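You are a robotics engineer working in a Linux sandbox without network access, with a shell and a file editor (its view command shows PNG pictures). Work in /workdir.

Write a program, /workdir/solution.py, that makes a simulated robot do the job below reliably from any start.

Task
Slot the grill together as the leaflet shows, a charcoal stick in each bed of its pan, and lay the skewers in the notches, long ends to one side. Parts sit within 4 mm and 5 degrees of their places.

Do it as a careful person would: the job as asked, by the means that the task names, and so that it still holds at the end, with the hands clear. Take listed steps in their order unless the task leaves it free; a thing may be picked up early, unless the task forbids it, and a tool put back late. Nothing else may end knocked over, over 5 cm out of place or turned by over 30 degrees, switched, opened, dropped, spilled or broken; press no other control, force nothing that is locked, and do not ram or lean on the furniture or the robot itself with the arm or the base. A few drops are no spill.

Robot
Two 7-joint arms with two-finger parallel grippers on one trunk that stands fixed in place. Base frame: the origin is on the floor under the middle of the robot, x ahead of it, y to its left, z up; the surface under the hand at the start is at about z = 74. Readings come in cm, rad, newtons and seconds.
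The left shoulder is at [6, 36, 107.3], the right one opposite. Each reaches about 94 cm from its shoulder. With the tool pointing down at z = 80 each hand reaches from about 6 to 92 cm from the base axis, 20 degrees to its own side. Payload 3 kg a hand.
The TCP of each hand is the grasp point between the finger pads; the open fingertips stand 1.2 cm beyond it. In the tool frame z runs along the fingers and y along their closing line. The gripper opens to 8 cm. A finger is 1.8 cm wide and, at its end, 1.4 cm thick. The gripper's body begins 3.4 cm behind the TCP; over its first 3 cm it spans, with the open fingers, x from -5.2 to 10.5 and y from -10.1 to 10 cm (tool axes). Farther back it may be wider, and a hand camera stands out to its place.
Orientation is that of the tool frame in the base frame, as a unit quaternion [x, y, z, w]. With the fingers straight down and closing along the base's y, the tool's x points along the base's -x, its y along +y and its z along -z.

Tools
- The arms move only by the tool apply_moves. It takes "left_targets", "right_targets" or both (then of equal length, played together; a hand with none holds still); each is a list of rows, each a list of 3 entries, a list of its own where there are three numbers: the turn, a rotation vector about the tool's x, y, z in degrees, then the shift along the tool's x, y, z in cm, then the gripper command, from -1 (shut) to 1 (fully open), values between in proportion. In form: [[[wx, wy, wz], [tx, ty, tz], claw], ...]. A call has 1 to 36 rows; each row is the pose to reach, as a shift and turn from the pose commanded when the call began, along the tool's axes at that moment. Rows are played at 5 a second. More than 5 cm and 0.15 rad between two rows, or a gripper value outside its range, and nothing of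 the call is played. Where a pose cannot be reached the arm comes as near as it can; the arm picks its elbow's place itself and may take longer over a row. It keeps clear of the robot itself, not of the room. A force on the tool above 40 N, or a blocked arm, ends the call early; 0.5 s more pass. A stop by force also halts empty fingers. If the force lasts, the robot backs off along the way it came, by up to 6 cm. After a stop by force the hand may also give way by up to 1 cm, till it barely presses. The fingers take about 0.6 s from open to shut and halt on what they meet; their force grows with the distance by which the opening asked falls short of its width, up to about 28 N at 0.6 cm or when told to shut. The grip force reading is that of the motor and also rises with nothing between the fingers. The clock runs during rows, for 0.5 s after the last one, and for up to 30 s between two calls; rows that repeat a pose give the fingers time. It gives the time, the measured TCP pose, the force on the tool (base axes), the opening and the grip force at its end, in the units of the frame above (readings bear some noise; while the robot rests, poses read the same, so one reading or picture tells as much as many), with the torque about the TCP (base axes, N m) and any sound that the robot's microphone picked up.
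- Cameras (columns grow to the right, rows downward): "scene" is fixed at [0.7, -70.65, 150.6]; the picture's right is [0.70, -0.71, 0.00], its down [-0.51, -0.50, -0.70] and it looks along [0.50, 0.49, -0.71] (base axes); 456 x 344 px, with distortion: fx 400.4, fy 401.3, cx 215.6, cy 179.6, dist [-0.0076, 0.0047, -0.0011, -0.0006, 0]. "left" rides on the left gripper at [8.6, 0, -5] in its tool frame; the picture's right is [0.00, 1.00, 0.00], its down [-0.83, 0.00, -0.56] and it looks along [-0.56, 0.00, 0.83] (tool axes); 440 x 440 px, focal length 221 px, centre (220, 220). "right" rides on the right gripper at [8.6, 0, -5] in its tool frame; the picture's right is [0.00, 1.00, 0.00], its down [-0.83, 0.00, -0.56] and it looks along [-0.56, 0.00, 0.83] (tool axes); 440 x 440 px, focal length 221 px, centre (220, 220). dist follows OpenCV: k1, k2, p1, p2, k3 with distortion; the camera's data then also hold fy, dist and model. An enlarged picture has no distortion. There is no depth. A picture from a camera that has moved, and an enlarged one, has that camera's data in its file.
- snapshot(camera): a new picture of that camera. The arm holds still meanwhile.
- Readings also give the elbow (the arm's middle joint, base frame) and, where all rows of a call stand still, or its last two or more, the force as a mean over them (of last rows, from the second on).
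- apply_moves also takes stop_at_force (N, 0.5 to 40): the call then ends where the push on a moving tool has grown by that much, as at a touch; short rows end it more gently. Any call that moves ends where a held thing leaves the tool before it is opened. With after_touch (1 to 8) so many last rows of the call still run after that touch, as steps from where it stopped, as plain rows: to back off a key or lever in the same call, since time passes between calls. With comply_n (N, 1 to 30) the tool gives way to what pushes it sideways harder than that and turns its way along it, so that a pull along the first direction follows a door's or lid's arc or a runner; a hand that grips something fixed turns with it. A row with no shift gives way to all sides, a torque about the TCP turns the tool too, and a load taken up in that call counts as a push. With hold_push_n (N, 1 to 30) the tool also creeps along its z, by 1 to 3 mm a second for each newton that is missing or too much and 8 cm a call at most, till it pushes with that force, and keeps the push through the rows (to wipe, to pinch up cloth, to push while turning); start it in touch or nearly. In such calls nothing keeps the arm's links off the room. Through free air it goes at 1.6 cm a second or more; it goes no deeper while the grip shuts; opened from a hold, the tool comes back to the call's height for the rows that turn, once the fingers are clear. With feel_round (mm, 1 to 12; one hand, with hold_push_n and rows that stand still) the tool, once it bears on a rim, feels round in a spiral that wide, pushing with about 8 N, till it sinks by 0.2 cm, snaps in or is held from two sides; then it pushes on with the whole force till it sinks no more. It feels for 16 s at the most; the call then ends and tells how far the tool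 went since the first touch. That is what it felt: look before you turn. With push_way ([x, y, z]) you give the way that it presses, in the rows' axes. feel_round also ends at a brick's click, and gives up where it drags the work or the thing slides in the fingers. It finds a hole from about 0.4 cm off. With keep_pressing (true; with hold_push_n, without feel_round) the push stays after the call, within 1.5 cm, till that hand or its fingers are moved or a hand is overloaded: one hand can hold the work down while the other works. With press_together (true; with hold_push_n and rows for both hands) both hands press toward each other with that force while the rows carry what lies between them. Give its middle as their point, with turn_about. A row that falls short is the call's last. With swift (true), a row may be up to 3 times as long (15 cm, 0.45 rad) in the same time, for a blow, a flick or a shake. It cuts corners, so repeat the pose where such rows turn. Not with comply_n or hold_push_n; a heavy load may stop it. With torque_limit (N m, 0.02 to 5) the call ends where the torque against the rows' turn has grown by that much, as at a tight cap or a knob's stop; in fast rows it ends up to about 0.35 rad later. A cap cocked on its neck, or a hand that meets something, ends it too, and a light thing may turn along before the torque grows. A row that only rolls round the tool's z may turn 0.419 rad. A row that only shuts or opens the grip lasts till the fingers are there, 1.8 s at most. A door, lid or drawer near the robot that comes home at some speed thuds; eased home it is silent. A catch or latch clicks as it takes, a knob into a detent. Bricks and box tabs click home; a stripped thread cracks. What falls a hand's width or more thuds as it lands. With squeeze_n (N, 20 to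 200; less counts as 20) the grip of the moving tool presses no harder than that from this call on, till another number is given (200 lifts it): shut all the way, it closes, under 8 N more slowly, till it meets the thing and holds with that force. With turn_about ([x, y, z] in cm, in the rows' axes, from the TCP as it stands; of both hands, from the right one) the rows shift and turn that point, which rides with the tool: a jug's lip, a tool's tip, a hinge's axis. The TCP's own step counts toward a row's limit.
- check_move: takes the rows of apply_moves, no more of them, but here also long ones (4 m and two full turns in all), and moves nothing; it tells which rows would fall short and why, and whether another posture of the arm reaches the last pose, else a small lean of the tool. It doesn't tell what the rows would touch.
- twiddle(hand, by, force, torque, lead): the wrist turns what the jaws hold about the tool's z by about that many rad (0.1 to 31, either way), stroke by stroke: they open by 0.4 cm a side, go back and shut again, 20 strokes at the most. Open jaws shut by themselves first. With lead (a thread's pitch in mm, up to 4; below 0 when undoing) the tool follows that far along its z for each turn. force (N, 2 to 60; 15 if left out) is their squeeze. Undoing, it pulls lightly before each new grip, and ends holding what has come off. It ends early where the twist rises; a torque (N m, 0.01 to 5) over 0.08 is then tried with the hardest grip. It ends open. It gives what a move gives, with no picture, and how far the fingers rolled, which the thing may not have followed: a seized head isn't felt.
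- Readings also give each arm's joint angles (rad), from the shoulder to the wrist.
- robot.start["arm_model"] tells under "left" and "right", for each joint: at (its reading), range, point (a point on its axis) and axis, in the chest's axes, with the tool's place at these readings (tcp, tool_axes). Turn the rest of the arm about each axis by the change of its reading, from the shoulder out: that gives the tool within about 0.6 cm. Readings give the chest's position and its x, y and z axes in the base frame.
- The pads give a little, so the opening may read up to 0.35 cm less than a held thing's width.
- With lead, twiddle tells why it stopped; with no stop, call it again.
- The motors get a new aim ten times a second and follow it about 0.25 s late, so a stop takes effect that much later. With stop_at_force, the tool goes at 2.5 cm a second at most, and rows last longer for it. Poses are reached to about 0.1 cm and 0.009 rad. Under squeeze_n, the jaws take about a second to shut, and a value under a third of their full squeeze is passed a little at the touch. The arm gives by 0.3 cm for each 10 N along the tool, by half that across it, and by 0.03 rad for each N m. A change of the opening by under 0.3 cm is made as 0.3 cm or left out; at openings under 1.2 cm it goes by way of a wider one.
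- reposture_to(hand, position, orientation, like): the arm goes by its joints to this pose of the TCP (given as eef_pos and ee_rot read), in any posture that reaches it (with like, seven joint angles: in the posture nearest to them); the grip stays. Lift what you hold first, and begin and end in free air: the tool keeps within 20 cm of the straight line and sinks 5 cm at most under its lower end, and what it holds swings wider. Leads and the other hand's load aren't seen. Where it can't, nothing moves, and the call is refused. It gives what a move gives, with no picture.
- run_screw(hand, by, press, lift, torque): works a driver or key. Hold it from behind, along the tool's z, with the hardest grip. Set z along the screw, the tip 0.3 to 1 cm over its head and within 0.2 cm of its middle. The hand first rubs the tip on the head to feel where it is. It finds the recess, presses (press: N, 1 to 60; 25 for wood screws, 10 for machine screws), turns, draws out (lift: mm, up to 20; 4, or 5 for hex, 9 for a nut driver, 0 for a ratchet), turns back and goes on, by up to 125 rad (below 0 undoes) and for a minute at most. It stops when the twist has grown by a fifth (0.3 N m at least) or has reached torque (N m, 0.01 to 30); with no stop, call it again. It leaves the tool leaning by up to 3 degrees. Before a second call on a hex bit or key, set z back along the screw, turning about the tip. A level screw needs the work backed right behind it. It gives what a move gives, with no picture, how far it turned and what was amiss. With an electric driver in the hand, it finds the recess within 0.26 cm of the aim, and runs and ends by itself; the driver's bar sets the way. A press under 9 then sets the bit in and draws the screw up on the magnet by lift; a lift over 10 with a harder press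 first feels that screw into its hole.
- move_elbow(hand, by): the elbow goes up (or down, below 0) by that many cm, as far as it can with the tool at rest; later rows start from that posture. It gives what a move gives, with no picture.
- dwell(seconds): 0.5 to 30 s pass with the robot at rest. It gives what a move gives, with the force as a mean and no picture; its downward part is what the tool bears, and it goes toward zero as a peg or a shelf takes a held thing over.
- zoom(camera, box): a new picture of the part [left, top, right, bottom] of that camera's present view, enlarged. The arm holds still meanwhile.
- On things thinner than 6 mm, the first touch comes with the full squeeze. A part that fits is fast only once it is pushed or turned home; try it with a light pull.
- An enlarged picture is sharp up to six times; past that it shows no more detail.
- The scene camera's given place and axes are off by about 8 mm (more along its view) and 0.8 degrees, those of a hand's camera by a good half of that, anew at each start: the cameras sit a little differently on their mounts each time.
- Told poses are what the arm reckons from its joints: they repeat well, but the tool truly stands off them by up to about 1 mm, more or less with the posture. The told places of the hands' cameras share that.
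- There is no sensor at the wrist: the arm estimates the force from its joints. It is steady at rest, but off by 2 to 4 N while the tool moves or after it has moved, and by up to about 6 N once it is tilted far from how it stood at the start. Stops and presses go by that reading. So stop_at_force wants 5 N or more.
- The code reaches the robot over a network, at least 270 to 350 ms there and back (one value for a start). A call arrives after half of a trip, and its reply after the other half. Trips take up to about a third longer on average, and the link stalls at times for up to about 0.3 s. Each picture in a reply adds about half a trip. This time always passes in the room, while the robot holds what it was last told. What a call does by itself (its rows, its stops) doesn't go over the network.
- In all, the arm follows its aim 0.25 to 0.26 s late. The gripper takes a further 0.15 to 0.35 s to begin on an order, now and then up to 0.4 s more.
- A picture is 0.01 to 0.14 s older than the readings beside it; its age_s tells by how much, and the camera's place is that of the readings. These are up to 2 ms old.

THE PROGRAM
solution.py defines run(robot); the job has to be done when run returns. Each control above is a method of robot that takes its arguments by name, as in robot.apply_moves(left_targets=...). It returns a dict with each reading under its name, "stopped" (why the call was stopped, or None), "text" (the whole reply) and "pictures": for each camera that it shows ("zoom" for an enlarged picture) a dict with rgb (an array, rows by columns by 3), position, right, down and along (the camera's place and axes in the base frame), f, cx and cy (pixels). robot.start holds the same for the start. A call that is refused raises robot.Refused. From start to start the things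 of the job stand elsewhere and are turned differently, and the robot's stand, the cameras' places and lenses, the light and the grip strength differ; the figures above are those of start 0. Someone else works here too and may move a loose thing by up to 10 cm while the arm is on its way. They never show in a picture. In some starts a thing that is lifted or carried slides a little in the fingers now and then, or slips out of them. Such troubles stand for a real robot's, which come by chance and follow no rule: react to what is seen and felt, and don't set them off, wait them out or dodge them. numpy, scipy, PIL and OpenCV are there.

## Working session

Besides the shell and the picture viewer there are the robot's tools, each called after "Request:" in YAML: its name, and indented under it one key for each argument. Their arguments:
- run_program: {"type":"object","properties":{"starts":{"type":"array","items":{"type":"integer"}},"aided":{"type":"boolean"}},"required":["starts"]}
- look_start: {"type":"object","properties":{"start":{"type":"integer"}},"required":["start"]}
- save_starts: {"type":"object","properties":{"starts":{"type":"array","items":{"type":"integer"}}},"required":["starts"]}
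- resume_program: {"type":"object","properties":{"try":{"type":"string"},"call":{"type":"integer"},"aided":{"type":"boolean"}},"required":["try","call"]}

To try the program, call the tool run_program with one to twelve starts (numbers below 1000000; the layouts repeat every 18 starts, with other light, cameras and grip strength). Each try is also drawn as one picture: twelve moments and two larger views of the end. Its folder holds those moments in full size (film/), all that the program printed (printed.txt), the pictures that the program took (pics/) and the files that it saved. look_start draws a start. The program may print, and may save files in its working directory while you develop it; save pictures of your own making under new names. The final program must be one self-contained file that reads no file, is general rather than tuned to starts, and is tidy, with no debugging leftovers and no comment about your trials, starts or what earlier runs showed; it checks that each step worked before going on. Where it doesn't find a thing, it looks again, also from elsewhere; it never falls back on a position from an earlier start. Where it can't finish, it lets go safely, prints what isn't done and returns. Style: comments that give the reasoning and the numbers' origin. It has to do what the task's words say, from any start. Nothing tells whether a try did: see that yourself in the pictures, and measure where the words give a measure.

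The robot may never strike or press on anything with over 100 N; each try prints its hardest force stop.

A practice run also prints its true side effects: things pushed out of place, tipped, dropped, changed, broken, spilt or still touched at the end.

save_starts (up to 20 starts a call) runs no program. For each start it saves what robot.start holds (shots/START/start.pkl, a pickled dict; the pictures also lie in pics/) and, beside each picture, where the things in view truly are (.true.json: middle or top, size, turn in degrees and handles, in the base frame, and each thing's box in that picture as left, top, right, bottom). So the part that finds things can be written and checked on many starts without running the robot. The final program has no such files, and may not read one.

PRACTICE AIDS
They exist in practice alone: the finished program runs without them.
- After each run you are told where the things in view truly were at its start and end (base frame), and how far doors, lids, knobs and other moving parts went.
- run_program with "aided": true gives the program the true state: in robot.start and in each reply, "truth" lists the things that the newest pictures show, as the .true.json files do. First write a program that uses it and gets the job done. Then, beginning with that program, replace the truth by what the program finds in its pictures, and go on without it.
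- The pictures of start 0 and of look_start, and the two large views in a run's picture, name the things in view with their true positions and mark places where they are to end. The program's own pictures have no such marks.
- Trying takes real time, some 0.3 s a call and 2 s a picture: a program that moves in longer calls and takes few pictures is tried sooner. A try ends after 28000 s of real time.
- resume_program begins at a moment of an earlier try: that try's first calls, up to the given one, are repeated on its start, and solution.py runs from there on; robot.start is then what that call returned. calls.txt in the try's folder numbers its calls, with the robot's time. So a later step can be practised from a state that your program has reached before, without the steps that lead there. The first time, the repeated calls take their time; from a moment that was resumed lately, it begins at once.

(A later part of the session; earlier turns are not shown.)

View /workdir/pics/a.png

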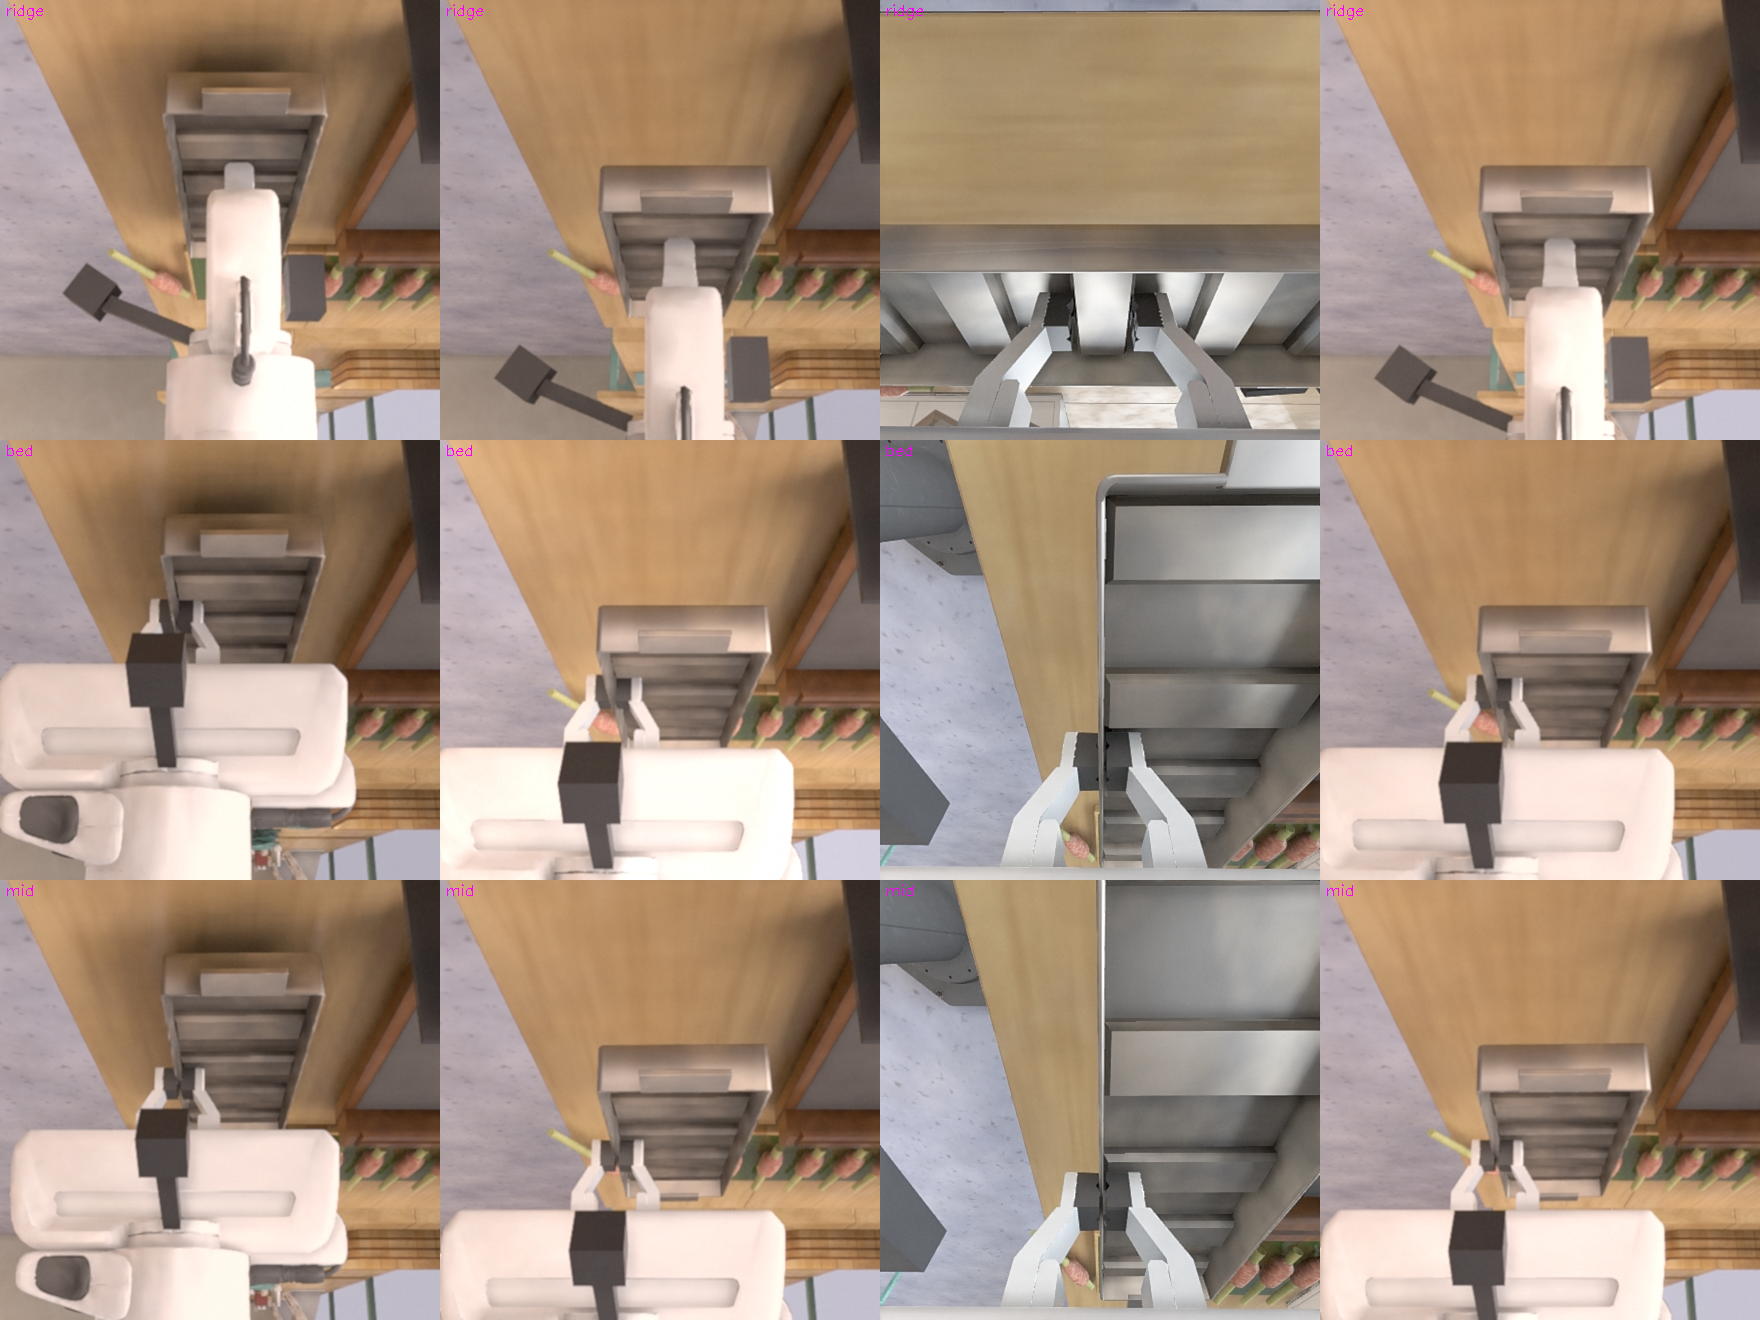

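```bash
cd /workdir; ls; ls dev runs; cat dev/tab.txt | head -150; wc -l dev/*.py
```

```text
dev
pics
runs
shots
solution.py
start0
dev:
ba.py
cam.py
edg.py
fing0.py
finger.npy
finger2.npy
fitall.py
fitbase.py
lg.sh
lib0.py
lib1.py
mont.py
o1.py
o2.py
show.py
tab.py
tab.txt

runs:
002_start1
003_start0
004_start0
005_start12
005_start4
006_start13
007_start13
== start 0 L [69.14, 4.65, 100.96] R [51.79, -35.51, 101.9] cam [  0.7  -70.65 150.6 ] chest [0.01, 0.01, 107.29]
    charcoal pan [40.6, -14.1, 75.2] [27.6, 8.0, 2.4] -96.0 0 
    charcoal stick [32.0, 13.5, 75.5] [3.5, 6.6, 3.0] 11.0 0 
    charcoal stick [53.6, 24.1, 75.5] [3.5, 6.6, 3.0] -108.0 0 
    charcoal stick [60.0, 35.5, 75.5] [3.5, 6.6, 3.0] -92.0 0 
    charcoal stick [76.9, 0.3, 75.5] [3.5, 6.6, 3.0] 138.0 0 
    grill base [55.5, -15.0, 76.0] [30.0, 15.0, 4.0] -90.0 0 
    grill end plate [51.7, 8.4, 79.8] [0.3, 12.0, 10.0] -83.0 0 
    grill end plate [52.2, 4.4, 79.8] [0.3, 12.0, 10.0] -83.0 0 
    notched side plate [50.7, 16.3, 78.6] [29.0, 0.3, 7.6] 7.0 0 
    notched side plate [51.2, 12.3, 78.6] [29.0, 0.3, 7.6] 7.0 0 
    pork skewer [29.6, -17.8, 75.1] [2.2, 18.7, 2.2] 171.0 0 
    pork skewer [35.0, -48.5, 76.1] [2.2, 18.7, 2.2] -3.0 0 
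    pork skewer [43.5, -49.0, 76.1] [2.2, 18.7, 2.2] -3.0 0 
    pork skewer [52.1, -49.5, 76.1] [2.2, 18.7, 2.2] -3.0 0 
    pork skewer [53.4, -33.1, 75.1] [2.2, 18.7, 2.2] -90.0 0 
    pork skewer [56.4, -49.7, 76.1] [2.2, 18.7, 2.2] -3.0 0 
== start 1 L [52.54, 17.28, 108.86] R [58.18, -23.17, 102.18] cam [ -8.42 -80.   228.27] chest [-0.01, 0.01, 107.28]
    charcoal pan [47.3, -1.7, 75.2] [27.6, 8.0, 2.4] -107.0 0 
    charcoal stick [46.6, 39.2, 75.5] [3.5, 6.6, 3.0] -47.0 0 
    charcoal stick [78.3, 17.7, 75.5] [3.5, 6.6, 3.0] 18.0 0 
    charcoal stick [82.9, 39.3, 75.5] [3.5, 6.6, 3.0] 84.0 0 
    charcoal stick [86.3, 5.7, 75.5] [3.5, 6.6, 3.0] -47.0 0 
    grill base [67.6, -4.0, 76.0] [30.0, 15.0, 4.0] -85.0 0 
    grill end plate [57.5, 20.7, 79.8] [0.3, 12.0, 10.0] -86.0 0 
    grill end plate [57.8, 16.7, 79.8] [0.3, 12.0, 10.0] -86.0 0 
    notched side plate [56.9, 28.7, 78.6] [29.0, 0.3, 7.6] 4.0 0 
    notched side plate [57.2, 24.7, 78.6] [29.0, 0.3, 7.6] 4.0 0 
    pork skewer [45.1, -36.9, 76.1] [2.2, 18.7, 2.2] 4.0 0 
    pork skewer [49.3, -36.6, 76.1] [2.2, 18.7, 2.2] 4.0 0 
    pork skewer [53.6, -36.2, 76.1] [2.2, 18.7, 2.2] 4.0 0 
    pork skewer [57.9, -35.9, 76.1] [2.2, 18.7, 2.2] 4.0 0 
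    pork skewer [62.2, -35.6, 76.1] [2.2, 18.7, 2.2] 4.0 0 
    pork skewer [66.5, -35.3, 76.1] [2.2, 18.7, 2.2] 4.0 0 
== start 2 L [57.33, 18.38, 103.91] R [55.8, -27.77, 100.71] cam [-12.42 -93.8  160.14] chest [-0.0, 0.0, 107.31]
    charcoal pan [48.7, -9.2, 75.2] [27.6, 8.0, 2.4] 83.0 0 
    charcoal stick [43.6, 11.1, 75.5] [3.5, 6.6, 3.0] -139.0 0 
    charcoal stick [57.0, 32.1, 75.5] [3.5, 6.6, 3.0] -3.0 0 
    charcoal stick [79.3, 30.7, 75.5] [3.5, 6.6, 3.0] 45.0 0 
    charcoal stick [82.3, 18.4, 75.5] [3.5, 6.6, 3.0] 13.0 0 
    grill base [65.2, -9.0, 76.0] [30.0, 15.0, 4.0] -84.0 0 
    grill end plate [58.8, 10.8, 79.8] [0.3, 12.0, 10.0] -94.0 0 
    grill end plate [59.1, 14.8, 79.8] [0.3, 12.0, 10.0] -94.0 0 
    notched side plate [59.3, 18.8, 78.6] [29.0, 0.3, 7.6] -4.0 0 
    notched side plate [59.6, 22.7, 78.6] [29.0, 0.3, 7.6] -4.0 0 
    pork skewer [42.2, -38.2, 75.1] [2.2, 18.7, 2.2] 178.0 0 
    pork skewer [48.0, -39.9, 76.1] [2.2, 18.7, 2.2] -5.0 0 
    pork skewer [56.6, -40.7, 76.1] [2.2, 18.7, 2.2] -5.0 0 
    pork skewer [60.8, -41.1, 76.1] [2.2, 18.7, 2.2] -5.0 0 
    pork skewer [65.1, -41.5, 76.1] [2.2, 18.7, 2.2] -5.0 0 
    pork skewer [69.4, -41.9, 76.1] [2.2, 18.7, 2.2] -5.0 0 
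== start 3 L [63.47, 29.16, 103.95] R [65.9, -16.01, 103.68] cam [ -5.82 104.8  164.54] chest [-0.01, 0.0, 107.29]
    charcoal pan [47.6, 6.2, 75.2] [27.6, 8.0, 2.4] -93.0 0 
    charcoal stick [43.1, 25.0, 75.5] [3.5, 6.6, 3.0] -66.0 0 
    charcoal stick [64.7, 55.9, 75.5] [3.5, 6.6, 3.0] -164.0 0 
    charcoal stick [70.9, 27.0, 75.5] [3.5, 6.6, 3.0] 169.0 0 
    charcoal stick [81.3, 19.0, 75.5] [3.5, 6.6, 3.0] 144.0 0 
    grill base [62.7, 3.8, 76.0] [30.0, 15.0, 4.0] -91.0 0 
    grill end plate [56.0, 29.2, 79.8] [0.3, 12.0, 10.0] -105.0 0 
    grill end plate [57.0, 33.1, 79.8] [0.3, 12.0, 10.0] -105.0 0 
    notched side plate [58.1, 36.9, 78.6] [29.0, 0.3, 7.6] -15.0 0 
    notched side plate [59.2, 40.8, 78.6] [29.0, 0.3, 7.6] -15.0 0 
    pork skewer [42.7, -28.7, 75.2] [2.2, 18.7, 2.2] 81.0 90 
    pork skewer [51.6, -27.3, 76.1] [2.2, 18.7, 2.2] 3.0 0 
    pork skewer [55.9, -27.1, 76.1] [2.2, 18.7, 2.2] 3.0 0 
    pork skewer [60.2, -26.9, 76.1] [2.2, 18.7, 2.2] 3.0 0 
    pork skewer [64.5, -26.7, 76.1] [2.2, 18.7, 2.2] 3.0 0 
    pork skewer [68.8, -26.5, 76.1] [2.2, 18.7, 2.2] 3.0 0 
== start 4 L [49.94, 23.1, 108.95] R [53.67, -31.27, 109.24] cam [ 31.91 -75.7  151.6 ] chest [-0.02, -0.01, 107.31]
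    charcoal pan [39.4, -5.8, 75.2] [27.6, 8.0, 2.4] -90.0 0 
    charcoal stick [38.3, 42.0, 75.5] [3.5, 6.6, 3.0] -173.0 0 
    charcoal stick [49.9, 44.1, 75.5] [3.5, 6.6, 3.0] 149.0 0 
    charcoal stick [60.4, 36.6, 75.5] [3.5, 6.6, 3.0] -90.0 0 
    charcoal stick [70.2, 2.4, 75.5] [3.5, 6.6, 3.0] -130.0 0 
    grill base [54.9, -3.5, 76.0] [30.0, 15.0, 4.0] -83.0 0 
    grill end plate [47.6, 17.1, 79.8] [0.3, 12.0, 10.0] -96.0 0 
    grill end plate [48.1, 21.1, 79.8] [0.3, 12.0, 10.0] -96.0 0 
    notched side plate [48.5, 25.1, 78.6] [29.0, 0.3, 7.6] -6.0 0 
    notched side plate [48.9, 29.0, 78.6] [29.0, 0.3, 7.6] -6.0 0 
    pork skewer [30.7, -25.2, 75.1] [2.2, 18.7, 2.2] 178.0 0 
    pork skewer [41.0, -39.6, 76.1] [2.2, 18.7, 2.2] -174.0 0 
    pork skewer [45.7, -39.6, 76.1] [2.2, 18.7, 2.2] 2.0 0 
    pork skewer [50.0, -39.4, 76.1] [2.2, 18.7, 2.2] 2.0 0 
    pork skewer [50.0, -23.9, 75.1] [2.2, 18.7, 2.2] 83.0 0 
    pork skewer [58.6, -39.1, 76.1] [2.2, 18.7, 2.2] 2.0 0 
== start 5 L [50.83, 26.94, 108.69] R [59.86, -20.58, 106.55] cam [ 25.68 -71.13 150.66] chest [0.0, 0.01, 107.31]
    charcoal pan [47.2, -3.2, 75.2] [27.6, 8.0, 2.4] -91.0 0 
    charcoal stick [49.7, 16.0, 75.5] [3.5, 6.6, 3.0] 91.0 0 
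    charcoal stick [52.5, 50.8, 75.5] [3.5, 6.6, 3.0] -153.0 0 
    charcoal stick [67.1, 47.5, 75.5] [3.5, 6.6, 3.0] 158.0 0 
    charcoal stick [78.9, 30.6, 75.5] [3.5, 6.6, 3.0] -127.0 0 
    grill base [69.7, -2.1, 76.0] [30.0, 15.0, 4.0] 95.0 0 
    grill end plate [57.8, 22.4, 79.8] [0.3, 12.0, 10.0] -94.0 0 
    grill end plate [58.1, 26.4, 79.8] [0.3, 12.0, 10.0] -94.0 0 
    notched side plate [58.4, 30.4, 78.6] [29.0, 0.3, 7.6] -4.0 0 
    notched side plate [58.7, 34.4, 78.6] [29.0, 0.3, 7.6] -4.0 0 
    pork skewer [42.0, -30.4, 75.2] [2.2, 18.7, 2.2] 75.0 90 
    pork skewer [50.2, -32.5, 76.1] [2.2, 18.7, 2.2] -5.0 0 
    pork skewer [54.5, -27.5, 76.1] [2.2, 18.7, 2.2] -2.0 0 
    pork skewer [58.8, -33.2, 76.1] [2.2, 18.7, 2.2] -5.0 0 
    pork skewer [63.1, -33.5, 76.1] [2.2, 18.7, 2.2] -5.0 0 
    pork skewer [67.4, -33.8, 76.1] [2.2, 18.7, 2.2] -5.0 0 
== start 6 L [61.13, 14.2, 101.36] R [45.0, -25.54, 105.12] cam [ 39.   -87.01 149.81] chest [-0.0, 0.01, 107.3]
    charcoal pan [48.9, -13.6, 75.2] [27.6, 8.0, 2.4] -94.0 0 
    charcoal stick [44.4, 9.5, 75.5] [3.5, 6.6, 3.0] 90.0 0 
    charcoal stick [61.2, 31.5, 75.5] [3.5, 6.6, 3.0] -24.0 0 
    charcoal stick [83.2, 4.5, 75.5] [3.5, 6.6, 3.0] -137.0 0 
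    charcoal stick [89.2, 25.4, 75.5] [3.5, 6.6, 3.0] -2.0 0 
    grill base [75.1, -11.6, 76.0] [30.0, 15.0, 4.0] -179.0 0 
    grill end plate [61.6, 6.3, 79.8] [0.3, 12.0, 10.0] -92.0 0 
    grill end plate [61.7, 10.3, 79.8] [0.3, 12.0, 10.0] -92.0 0 
    notched side plate [61.9, 14.3, 78.6] [29.0, 0.3, 7.6] -2.0 0 
    notched side plate [62.0, 18.3, 78.6] [29.0, 0.3, 7.6] -2.0 0 
    pork skewer [48.1, -52.2, 76.1] [2.2, 18.7, 2.2] 13.0 0 
    pork skewer [52.3, -51.2, 76.1] [2.2, 18.7, 2.2] 13.0 0 
    pork skewer [56.5, -50.3, 76.1] [2.2, 18.7, 2.2] 13.0 0 
    pork skewer [60.7, -49.3, 76.1] [2.2, 18.7, 2.2] 13.0 0 
    pork skewer [69.1, -47.4, 76.1] [2.2, 18.7, 2.2] 13.0 0 
    pork skewer [69.8, -29.6, 75.1] [2.2, 18.7, 2.2] 67.0 0 
== start 7 L [54.39, 29.71, 108.63] R [66.03, -18.86, 102.51] cam [  5.91 -92.34 229.02] chest [0.01, 0.0, 107.28]
    charcoal pan [47.6, 3.1, 75.2] [27.6, 8.0, 2.4] 75.0 0 
    charcoal stick [43.2, 22.8, 75.5] [3.5, 6.6, 3.0] 173.0 0 
    charcoal stick [45.6, 49.7, 75.5] [3.5, 6.6, 3.0] 39.0 0 
    charcoal stick [62.3, 52.5, 75.5] [3.5, 6.6, 3.0] 53.0 0 
    charcoal stick [81.5, 12.2, 75.5] [3.5, 6.6, 3.0] 66.0 0 
    grill base [65.5, 2.4, 76.0] [30.0, 15.0, 4.0] -87.0 0 
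    grill end plate [58.6, 25.8, 79.8] [0.3, 12.0, 10.0] -95.0 0 
    grill end plate [58.9, 29.8, 79.8] [0.3, 12.0, 10.0] -95.0 0 
    notched side plate [59.3, 33.8, 78.6] [29.0, 0.3, 7.6] -5.0 0 
    notched side plate [59.6, 37.8, 78.6] [29.0, 0.3, 7.6] -5.0 0 
    pork skewer [49.2, -31.8, 76.1] [2.2, 18.7, 2.2] 4.0 0 
    pork skewer [53.5, -31.5, 76.1] [2.2, 18.7, 2.2] 4.0 0 
    pork skewer [57.8, -31.3, 76.1] [2.2, 18.7, 2.2] 4.0 0 
    pork skewer [62.1, -31.0, 76.1] [2.2, 18.7, 2.2] 4.0 0 
    pork skewer [66.4, -30.7, 76.1] [2.2, 18.7, 2.2] 4.0 0 
    pork skewer [70.6, -30.4, 76.1] [2.2, 18.7, 2.2] 4.0 0 
== start 8 L [67.24, 16.39, 109.18] R [50.86, -29.75, 101.72] cam [ 15.18  62.57 138.37] chest [-0.0, -0.01, 107.31]
    charcoal pan [33.0, -13.6, 75.2] [27.6, 8.0, 2.4] -88.0 0 
    charcoal stick [42.7, 31.6, 75.5] [3.5, 6.6, 3.0] -85.0 0 
    charcoal stick [42.9, -5.8, 75.5] [3.5, 6.6, 3.0] -40.0 0 
    charcoal stick [67.1, 9.4, 75.5] [3.5, 6.6, 3.0] 177.0 0 
    charcoal stick [80.3, 17.5, 75.5] [3.5, 6.6, 3.0] 38.0 0 
    grill base [67.0, -7.7, 76.0] [30.0, 15.0, 4.0] -169.0 0 
    grill end plate [51.4, 11.8, 79.8] [0.3, 12.0, 10.0] -89.0 0 
    grill end plate [51.5, 7.8, 79.8] [0.3, 12.0, 10.0] -89.0 0 
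    notched side plate [51.3, 19.8, 78.6] [29.0, 0.3, 7.6] 1.0 0 
    notched side plate [51.4, 15.8, 78.6] [29.0, 0.3, 7.6] 1.0 0 
    pork skewer [38.7, -50.5, 76.1] [2.2, 18.7, 2.2] 9.0 0 
    pork skewer [42.5, -23.8, 75.1] [2.2, 18.7, 2.2] 178.0 0 
    pork skewer [43.0, -49.8, 76.1] [2.2, 18.7, 2.2] 9.0 0 
   73 dev/ba.py
   42 dev/cam.py
   71 dev/edg.py
   16 dev/fing0.py
   92 dev/fitall.py
   51 dev/fitbase.py
   29 dev/lib0.py
   33 dev/lib1.py
    8 dev/mont.py
   16 dev/o1.py
   20 dev/o2.py
   11 dev/show.py
   11 dev/tab.py
  473 total
```

```bash
cd /workdir; cat dev/cam.py dev/edg.py dev/lib1.py
```

```text
import numpy as np, json, cv2, glob, os
from scipy.spatial.transform import Rotation as Rot
from scipy.optimize import least_squares
from PIL import Image
class Pic:
    def __init__(s,path,mount=None):
        j=json.load(open(path[:-4]+'.json')); s.j=j; s.path=path
        s.rgb=np.array(Image.open(path).convert('RGB'))
        R=np.array([j['right'],j['down'],j['along']]).T
        u,_,vt=np.linalg.svd(R); s.R0=u@vt; s.p0=np.array(j['position'])
        s.f=j['f']; s.c=np.array([j['cx'],j['cy']])
        s.set(np.zeros(6) if mount is None else mount)
    def set(s,m,d=None):
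        s.R=s.R0@Rot.from_rotvec(m[3:]).as_matrix(); s.p=s.p0+s.R0@m[:3]
        if d is not None:
            s.p=s.p+d[:3]; s.R=Rot.from_rotvec(d[3:]).as_matrix()@s.R
    def proj(s,X):
        q=(np.asarray(X)-s.p)@s.R
        return q[...,:2]/q[...,2:]*s.f+s.c-0.5
    def ray(s,uv):
        q=(np.asarray(uv,float)+0.5-s.c)/s.f
        d=np.concatenate([q,np.ones(q.shape[:-1]+(1,))],-1)@s.R.T
        return d/np.linalg.norm(d,axis=-1,keepdims=True)
    def onz(s,uv,z):
        d=s.ray(uv); return s.p+d*((z-s.p[2])/d[...,2:])
    def ortho(s,o,ex,ey,xr,yr,res):
        xs=np.arange(xr[0],xr[1],res); ys=np.arange(yr[1],yr[0],-res)
        X=np.array(o)+xs[None,:,None]*np.array(ex)+ys[:,None,None]*np.array(ey)
        uv=s.proj(X).astype(np.float32)
        return cv2.remap(s.rgb,uv[...,0],uv[...,1],cv2.INTER_CUBIC)
def grid(im,xr,yr,res,step=1,gain=1.0,gamma=1.0):
    im=np.clip(255*(im/255.*gain)**gamma,0,255).astype(np.uint8).copy(); ov=im.copy()
    for x in np.arange(np.ceil(xr[0]/step)*step,xr[1],step):
        u=int(round((x-xr[0])/res)); cv2.line(ov,(u,0),(u,im.shape[0]),(0,255,255),1)
    for y in np.arange(np.ceil(yr[0]/step)*step,yr[1],step):
        v=int(round((yr[1]-y)/res)); cv2.line(ov,(0,v),(im.shape[1],v),(0,255,255),1)
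    im=cv2.addWeighted(im,.7,ov,.3,0)
    for x in np.arange(np.ceil(xr[0]/step)*step,xr[1],step):
        u=int(round((x-xr[0])/res)); cv2.putText(im,'%g'%round(x,2),(u+2,12),0,.4,(255,255,0),1)
    for y in np.arange(np.ceil(yr[0]/step)*step,yr[1],step):
        v=int(round((yr[1]-y)/res)); cv2.putText(im,'%g'%round(y,2),(2,v-2),0,.4,(255,255,0),1)
    return im
import sys; sys.path.insert(0,'/workdir/dev')
from cam import *
from scipy.spatial import ConvexHull
from scipy.ndimage import gaussian_filter1d
def Rz(d): return Rot.from_euler('z',d,degrees=True).as_matrix()
def box(x,y,z): return np.array([(a,b,c) for a in x for b in y for c in z],float)
def planes(v):
    e=ConvexHull(v).equations; return np.unique(e.round(5),axis=0)
def hidden(X,cam,solids,eps=.03):
    d=cam-X; h=np.zeros(len(X),bool)
    for e in solids:
        a=X@e[:,:3].T+e[:,3]+eps; b=d@e[:,:3].T
        with np.errstate(all='ignore'): t=-a/b
        lo=np.where(b<0,t,0).max(1); hi=np.where(b>0,t,1).min(1)
        h|=np.maximum(lo,0)<np.minimum(hi,1)
    return h
def sample(edges,counts):
    X=[];T=[]
    for (a,b),n in zip(edges,counts):
        a=np.array(a,float);b=np.array(b,float); t=(np.arange(n)+.5)/n
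        X.append(a+t[:,None]*(b-a)); T.append(np.tile((b-a)/np.linalg.norm(b-a),(n,1)))
    return np.vstack(X),np.vstack(T)
def search(P,X,T,reach,sig=.8,minw=2.0):
    uv=P.proj(X); t=P.proj(X+T*.01)-uv; t/=np.linalg.norm(t,axis=1,keepdims=True); n=np.c_[-t[:,1],t[:,0]]
    s=np.arange(-reach-3,reach+3.01,.5); k=np.arange(-3,4)
    q=(uv[:,None,None]+s[None,:,None,None]*n[:,None,None]+k[None,None,:,None]*t[:,None,None]).astype(np.float32)
    if not hasattr(P,'g'): P.g=(np.sqrt(P.rgb/255.)*255).astype(np.float32)
    v=cv2.remap(P.g,q[...,0].reshape(len(X),-1),q[...,1].reshape(len(X),-1),cv2.INTER_LINEAR).reshape(len(X),len(s),len(k),3).mean(2)
    g=np.linalg.norm(gaussian_filter1d(v,sig*2,axis=1,order=1),axis=2)*2
    pk=(g[:,1:-1]>=g[:,:-2])&(g[:,1:-1]>g[:,2:])&(abs(s[1:-1])<=reach)
    sc=np.where(pk,np.sqrt(g[:,1:-1])*np.exp(-.5*(s[1:-1]/(reach*.6))**2),0); j=sc.argmax(1)+1; r=np.arange(len(X))
    a,b,c=g[r,j-1],g[r,j],g[r,j+1]; off=s[j]+.5*.5*(a-c)/np.minimum(a-2*b+c,-1e-6)
    H,W=P.rgb.shape[:2]
    ok=(sc.max(1)>0)&(b>minw)&(uv>reach+4).all(1)&(uv[:,0]<W-reach-5)&(uv[:,1]<H-reach-5)
    return uv+off[:,None]*n,n,ok
def draw(P,X,tg=None,ok=None,k=2,gamma=.7):
    im=cv2.resize((255*(P.rgb/255.)**gamma).astype(np.uint8),None,fx=k,fy=k,interpolation=cv2.INTER_CUBIC)
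    for u in P.proj(X): cv2.circle(im,tuple(int(round(((a+.5)*k-.5)*8)) for a in u),8,(0,255,0),-1,cv2.LINE_AA,3)
    return im

def profiles(P,X,T,reach):
    uv=P.proj(X); t=P.proj(X+T*.01)-uv; t/=np.linalg.norm(t,axis=1,keepdims=True); n=np.c_[-t[:,1],t[:,0]]
    s=np.arange(-reach-3,reach+3.01,.5); k=np.arange(-2,3)*1.5
    q=(uv[:,None,None]+s[None,:,None,None]*n[:,None,None]+k[None,None,:,None]*t[:,None,None]).astype(np.float32)
    if not hasattr(P,'g'): P.g=(np.sqrt(P.rgb/255.)*255).astype(np.float32)
    v=cv2.remap(P.g,q[...,0].reshape(len(X),-1),q[...,1].reshape(len(X),-1),cv2.INTER_LINEAR,borderMode=cv2.BORDER_REPLICATE).reshape(len(X),len(s),len(k),3).mean(2)
    g=np.linalg.norm(gaussian_filter1d(v,1.6,axis=1,order=1),axis=2)*2
    return uv,n,s,g
def anneal(J,s,g,sig,rng=np.random.default_rng(0),N=1500):
    g=g/(g+6)
    part=rng.normal(size=(N*2,len(sig)))*sig
    C=J.T@J/len(J); r=np.arange(len(J))
    for blur in (6,4,2.5,1.5,1,.6):
        G=gaussian_filter1d(g,blur*2,axis=1)
        idx=np.clip(np.rint((part@J.T-s[0])*2).astype(int),0,len(s)-1)
        sc=G[r,idx].mean(1)-.001*((part/sig)**2).sum(1)
        top=part[np.argsort(-sc)[:N//15]]
        L=np.linalg.cholesky(np.linalg.inv(C/(blur*.35)**2+np.diag(4/sig**2)))
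        part=np.vstack([top,np.repeat(top,14,0)+rng.normal(size=(len(top)*14,len(sig)))@L.T])
    return top[0],sc.max()
def irls(f,x,x0,sig,scale,its=4,step=None):
    step=sig*1e-3 if step is None else step
    for _ in range(its):
        r=f(x); J=np.array([(f(x+np.eye(len(x))[i]*step[i])-r)/step[i] for i in range(len(x))]).T
        d=np.zeros(len(x))
        for _ in range(6):
            w=1/(1+((r+J@d)/scale)**2)/scale**2
            H=J.T@(J*w[:,None])+np.diag(1/sig**2)
            d=-np.linalg.solve(H,J.T@(w*r)+(x-x0)/sig**2)
        x=x+d
    return x,f(x),np.sqrt(np.diag(np.linalg.inv(H)))
import numpy as np, pickle, json
from scipy.spatial.transform import Rotation as Rot
def down(yaw=0.0, pitch=0.0):
    return Rot.from_euler('z',yaw,degrees=True).as_matrix()@np.diag([-1.,1,-1])@Rot.from_euler('y',pitch,degrees=True).as_matrix()
CAM=np.array([8.6,0,-5.]); ALONG=np.array([-0.5621,0,0.8271])
def B(n,cx=220,cy=220): return [cx-n/2,cy-n/2,cx+n/2,cy+n/2]
class Arms:
    def __init__(s,robot):
        s.r=robot; s.last=robot.start; s.gap={'left':8.,'right':8.}; s.cmd={h:s.pose(h) for h in s.gap}; s.f=open('log.txt','w'); s.pics=[]
    def log(s,*a): print(*a,file=s.f,flush=True)
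    def pose(s,h):
        return np.array(s.last[h+'_eef_pos'],float), Rot.from_quat(s.last[h+'_ee_rot']).as_matrix()
    def go(s,h,p=None,R=None,gap=None,step=4.5,hold=0,**kw):
        if R is None: R=s.cmd[h][1]
        if p is None: p=s.cmd[h][0]
        if gap is not None: s.gap[h]=gap
        p=np.array(p,float); p0,R0=s.cmd[h]
        d=R0.T@(p-p0); w=Rot.from_matrix(R0.T@R).as_rotvec()
        n=min(36-hold,max(1,int(np.ceil(max(np.linalg.norm(d)/step,np.linalg.norm(w)/.14)))))
        rows=[[list(np.degrees(w*k/n)),list(d*k/n),s.gap[h]/4-1] for k in range(1,n+1)]
        s.last=L=s.r.apply_moves(**{h+'_targets':rows+rows[-1:]*hold},**kw)
        q,Q=s.pose(h); s.cmd[h]=(p,R)
        if L['stopped'] or np.linalg.norm(q-p)>.6: s.cmd[h]=(q,Q)
        extra=[l for l in L['text'].split('\n') if not l.startswith(('left_','right_','chest','time','left joints','right joints'))]
        s.log('t%.0f'%L['time'],h[0],np.round(p,2),'err',np.round(q-p,2),np.round(np.degrees(Rot.from_matrix(Q@R.T).as_rotvec()),2),L['stopped'] or '','F',L[h+'_contact_force'],'op',L[h+'_opening'],L[h+'_gripper_force'],extra or '')
        return L
    def up(s,h,dz,**kw): return s.go(h,s.cmd[h][0]+[0,0,dz],**kw)
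    def pic(s,h,tag,box=None):
        r=s.r.snapshot(camera=h) if box is None else s.r.zoom(camera=h,box=box)
        P=list(r['pictures'].values())[0]; s.pics.append((tag,h,P,s.pose(h) if h!='scene' else None,s.cmd.get(h),s.last.get(h+'_opening')))
        pickle.dump(s.pics,open('pics.pkl','wb'))
    def look(s,h,target,dist,yaw,pitch):
        R=down(yaw,pitch); s.go(h,np.array(target)-R@ALONG*dist-R@CAM,R)
```

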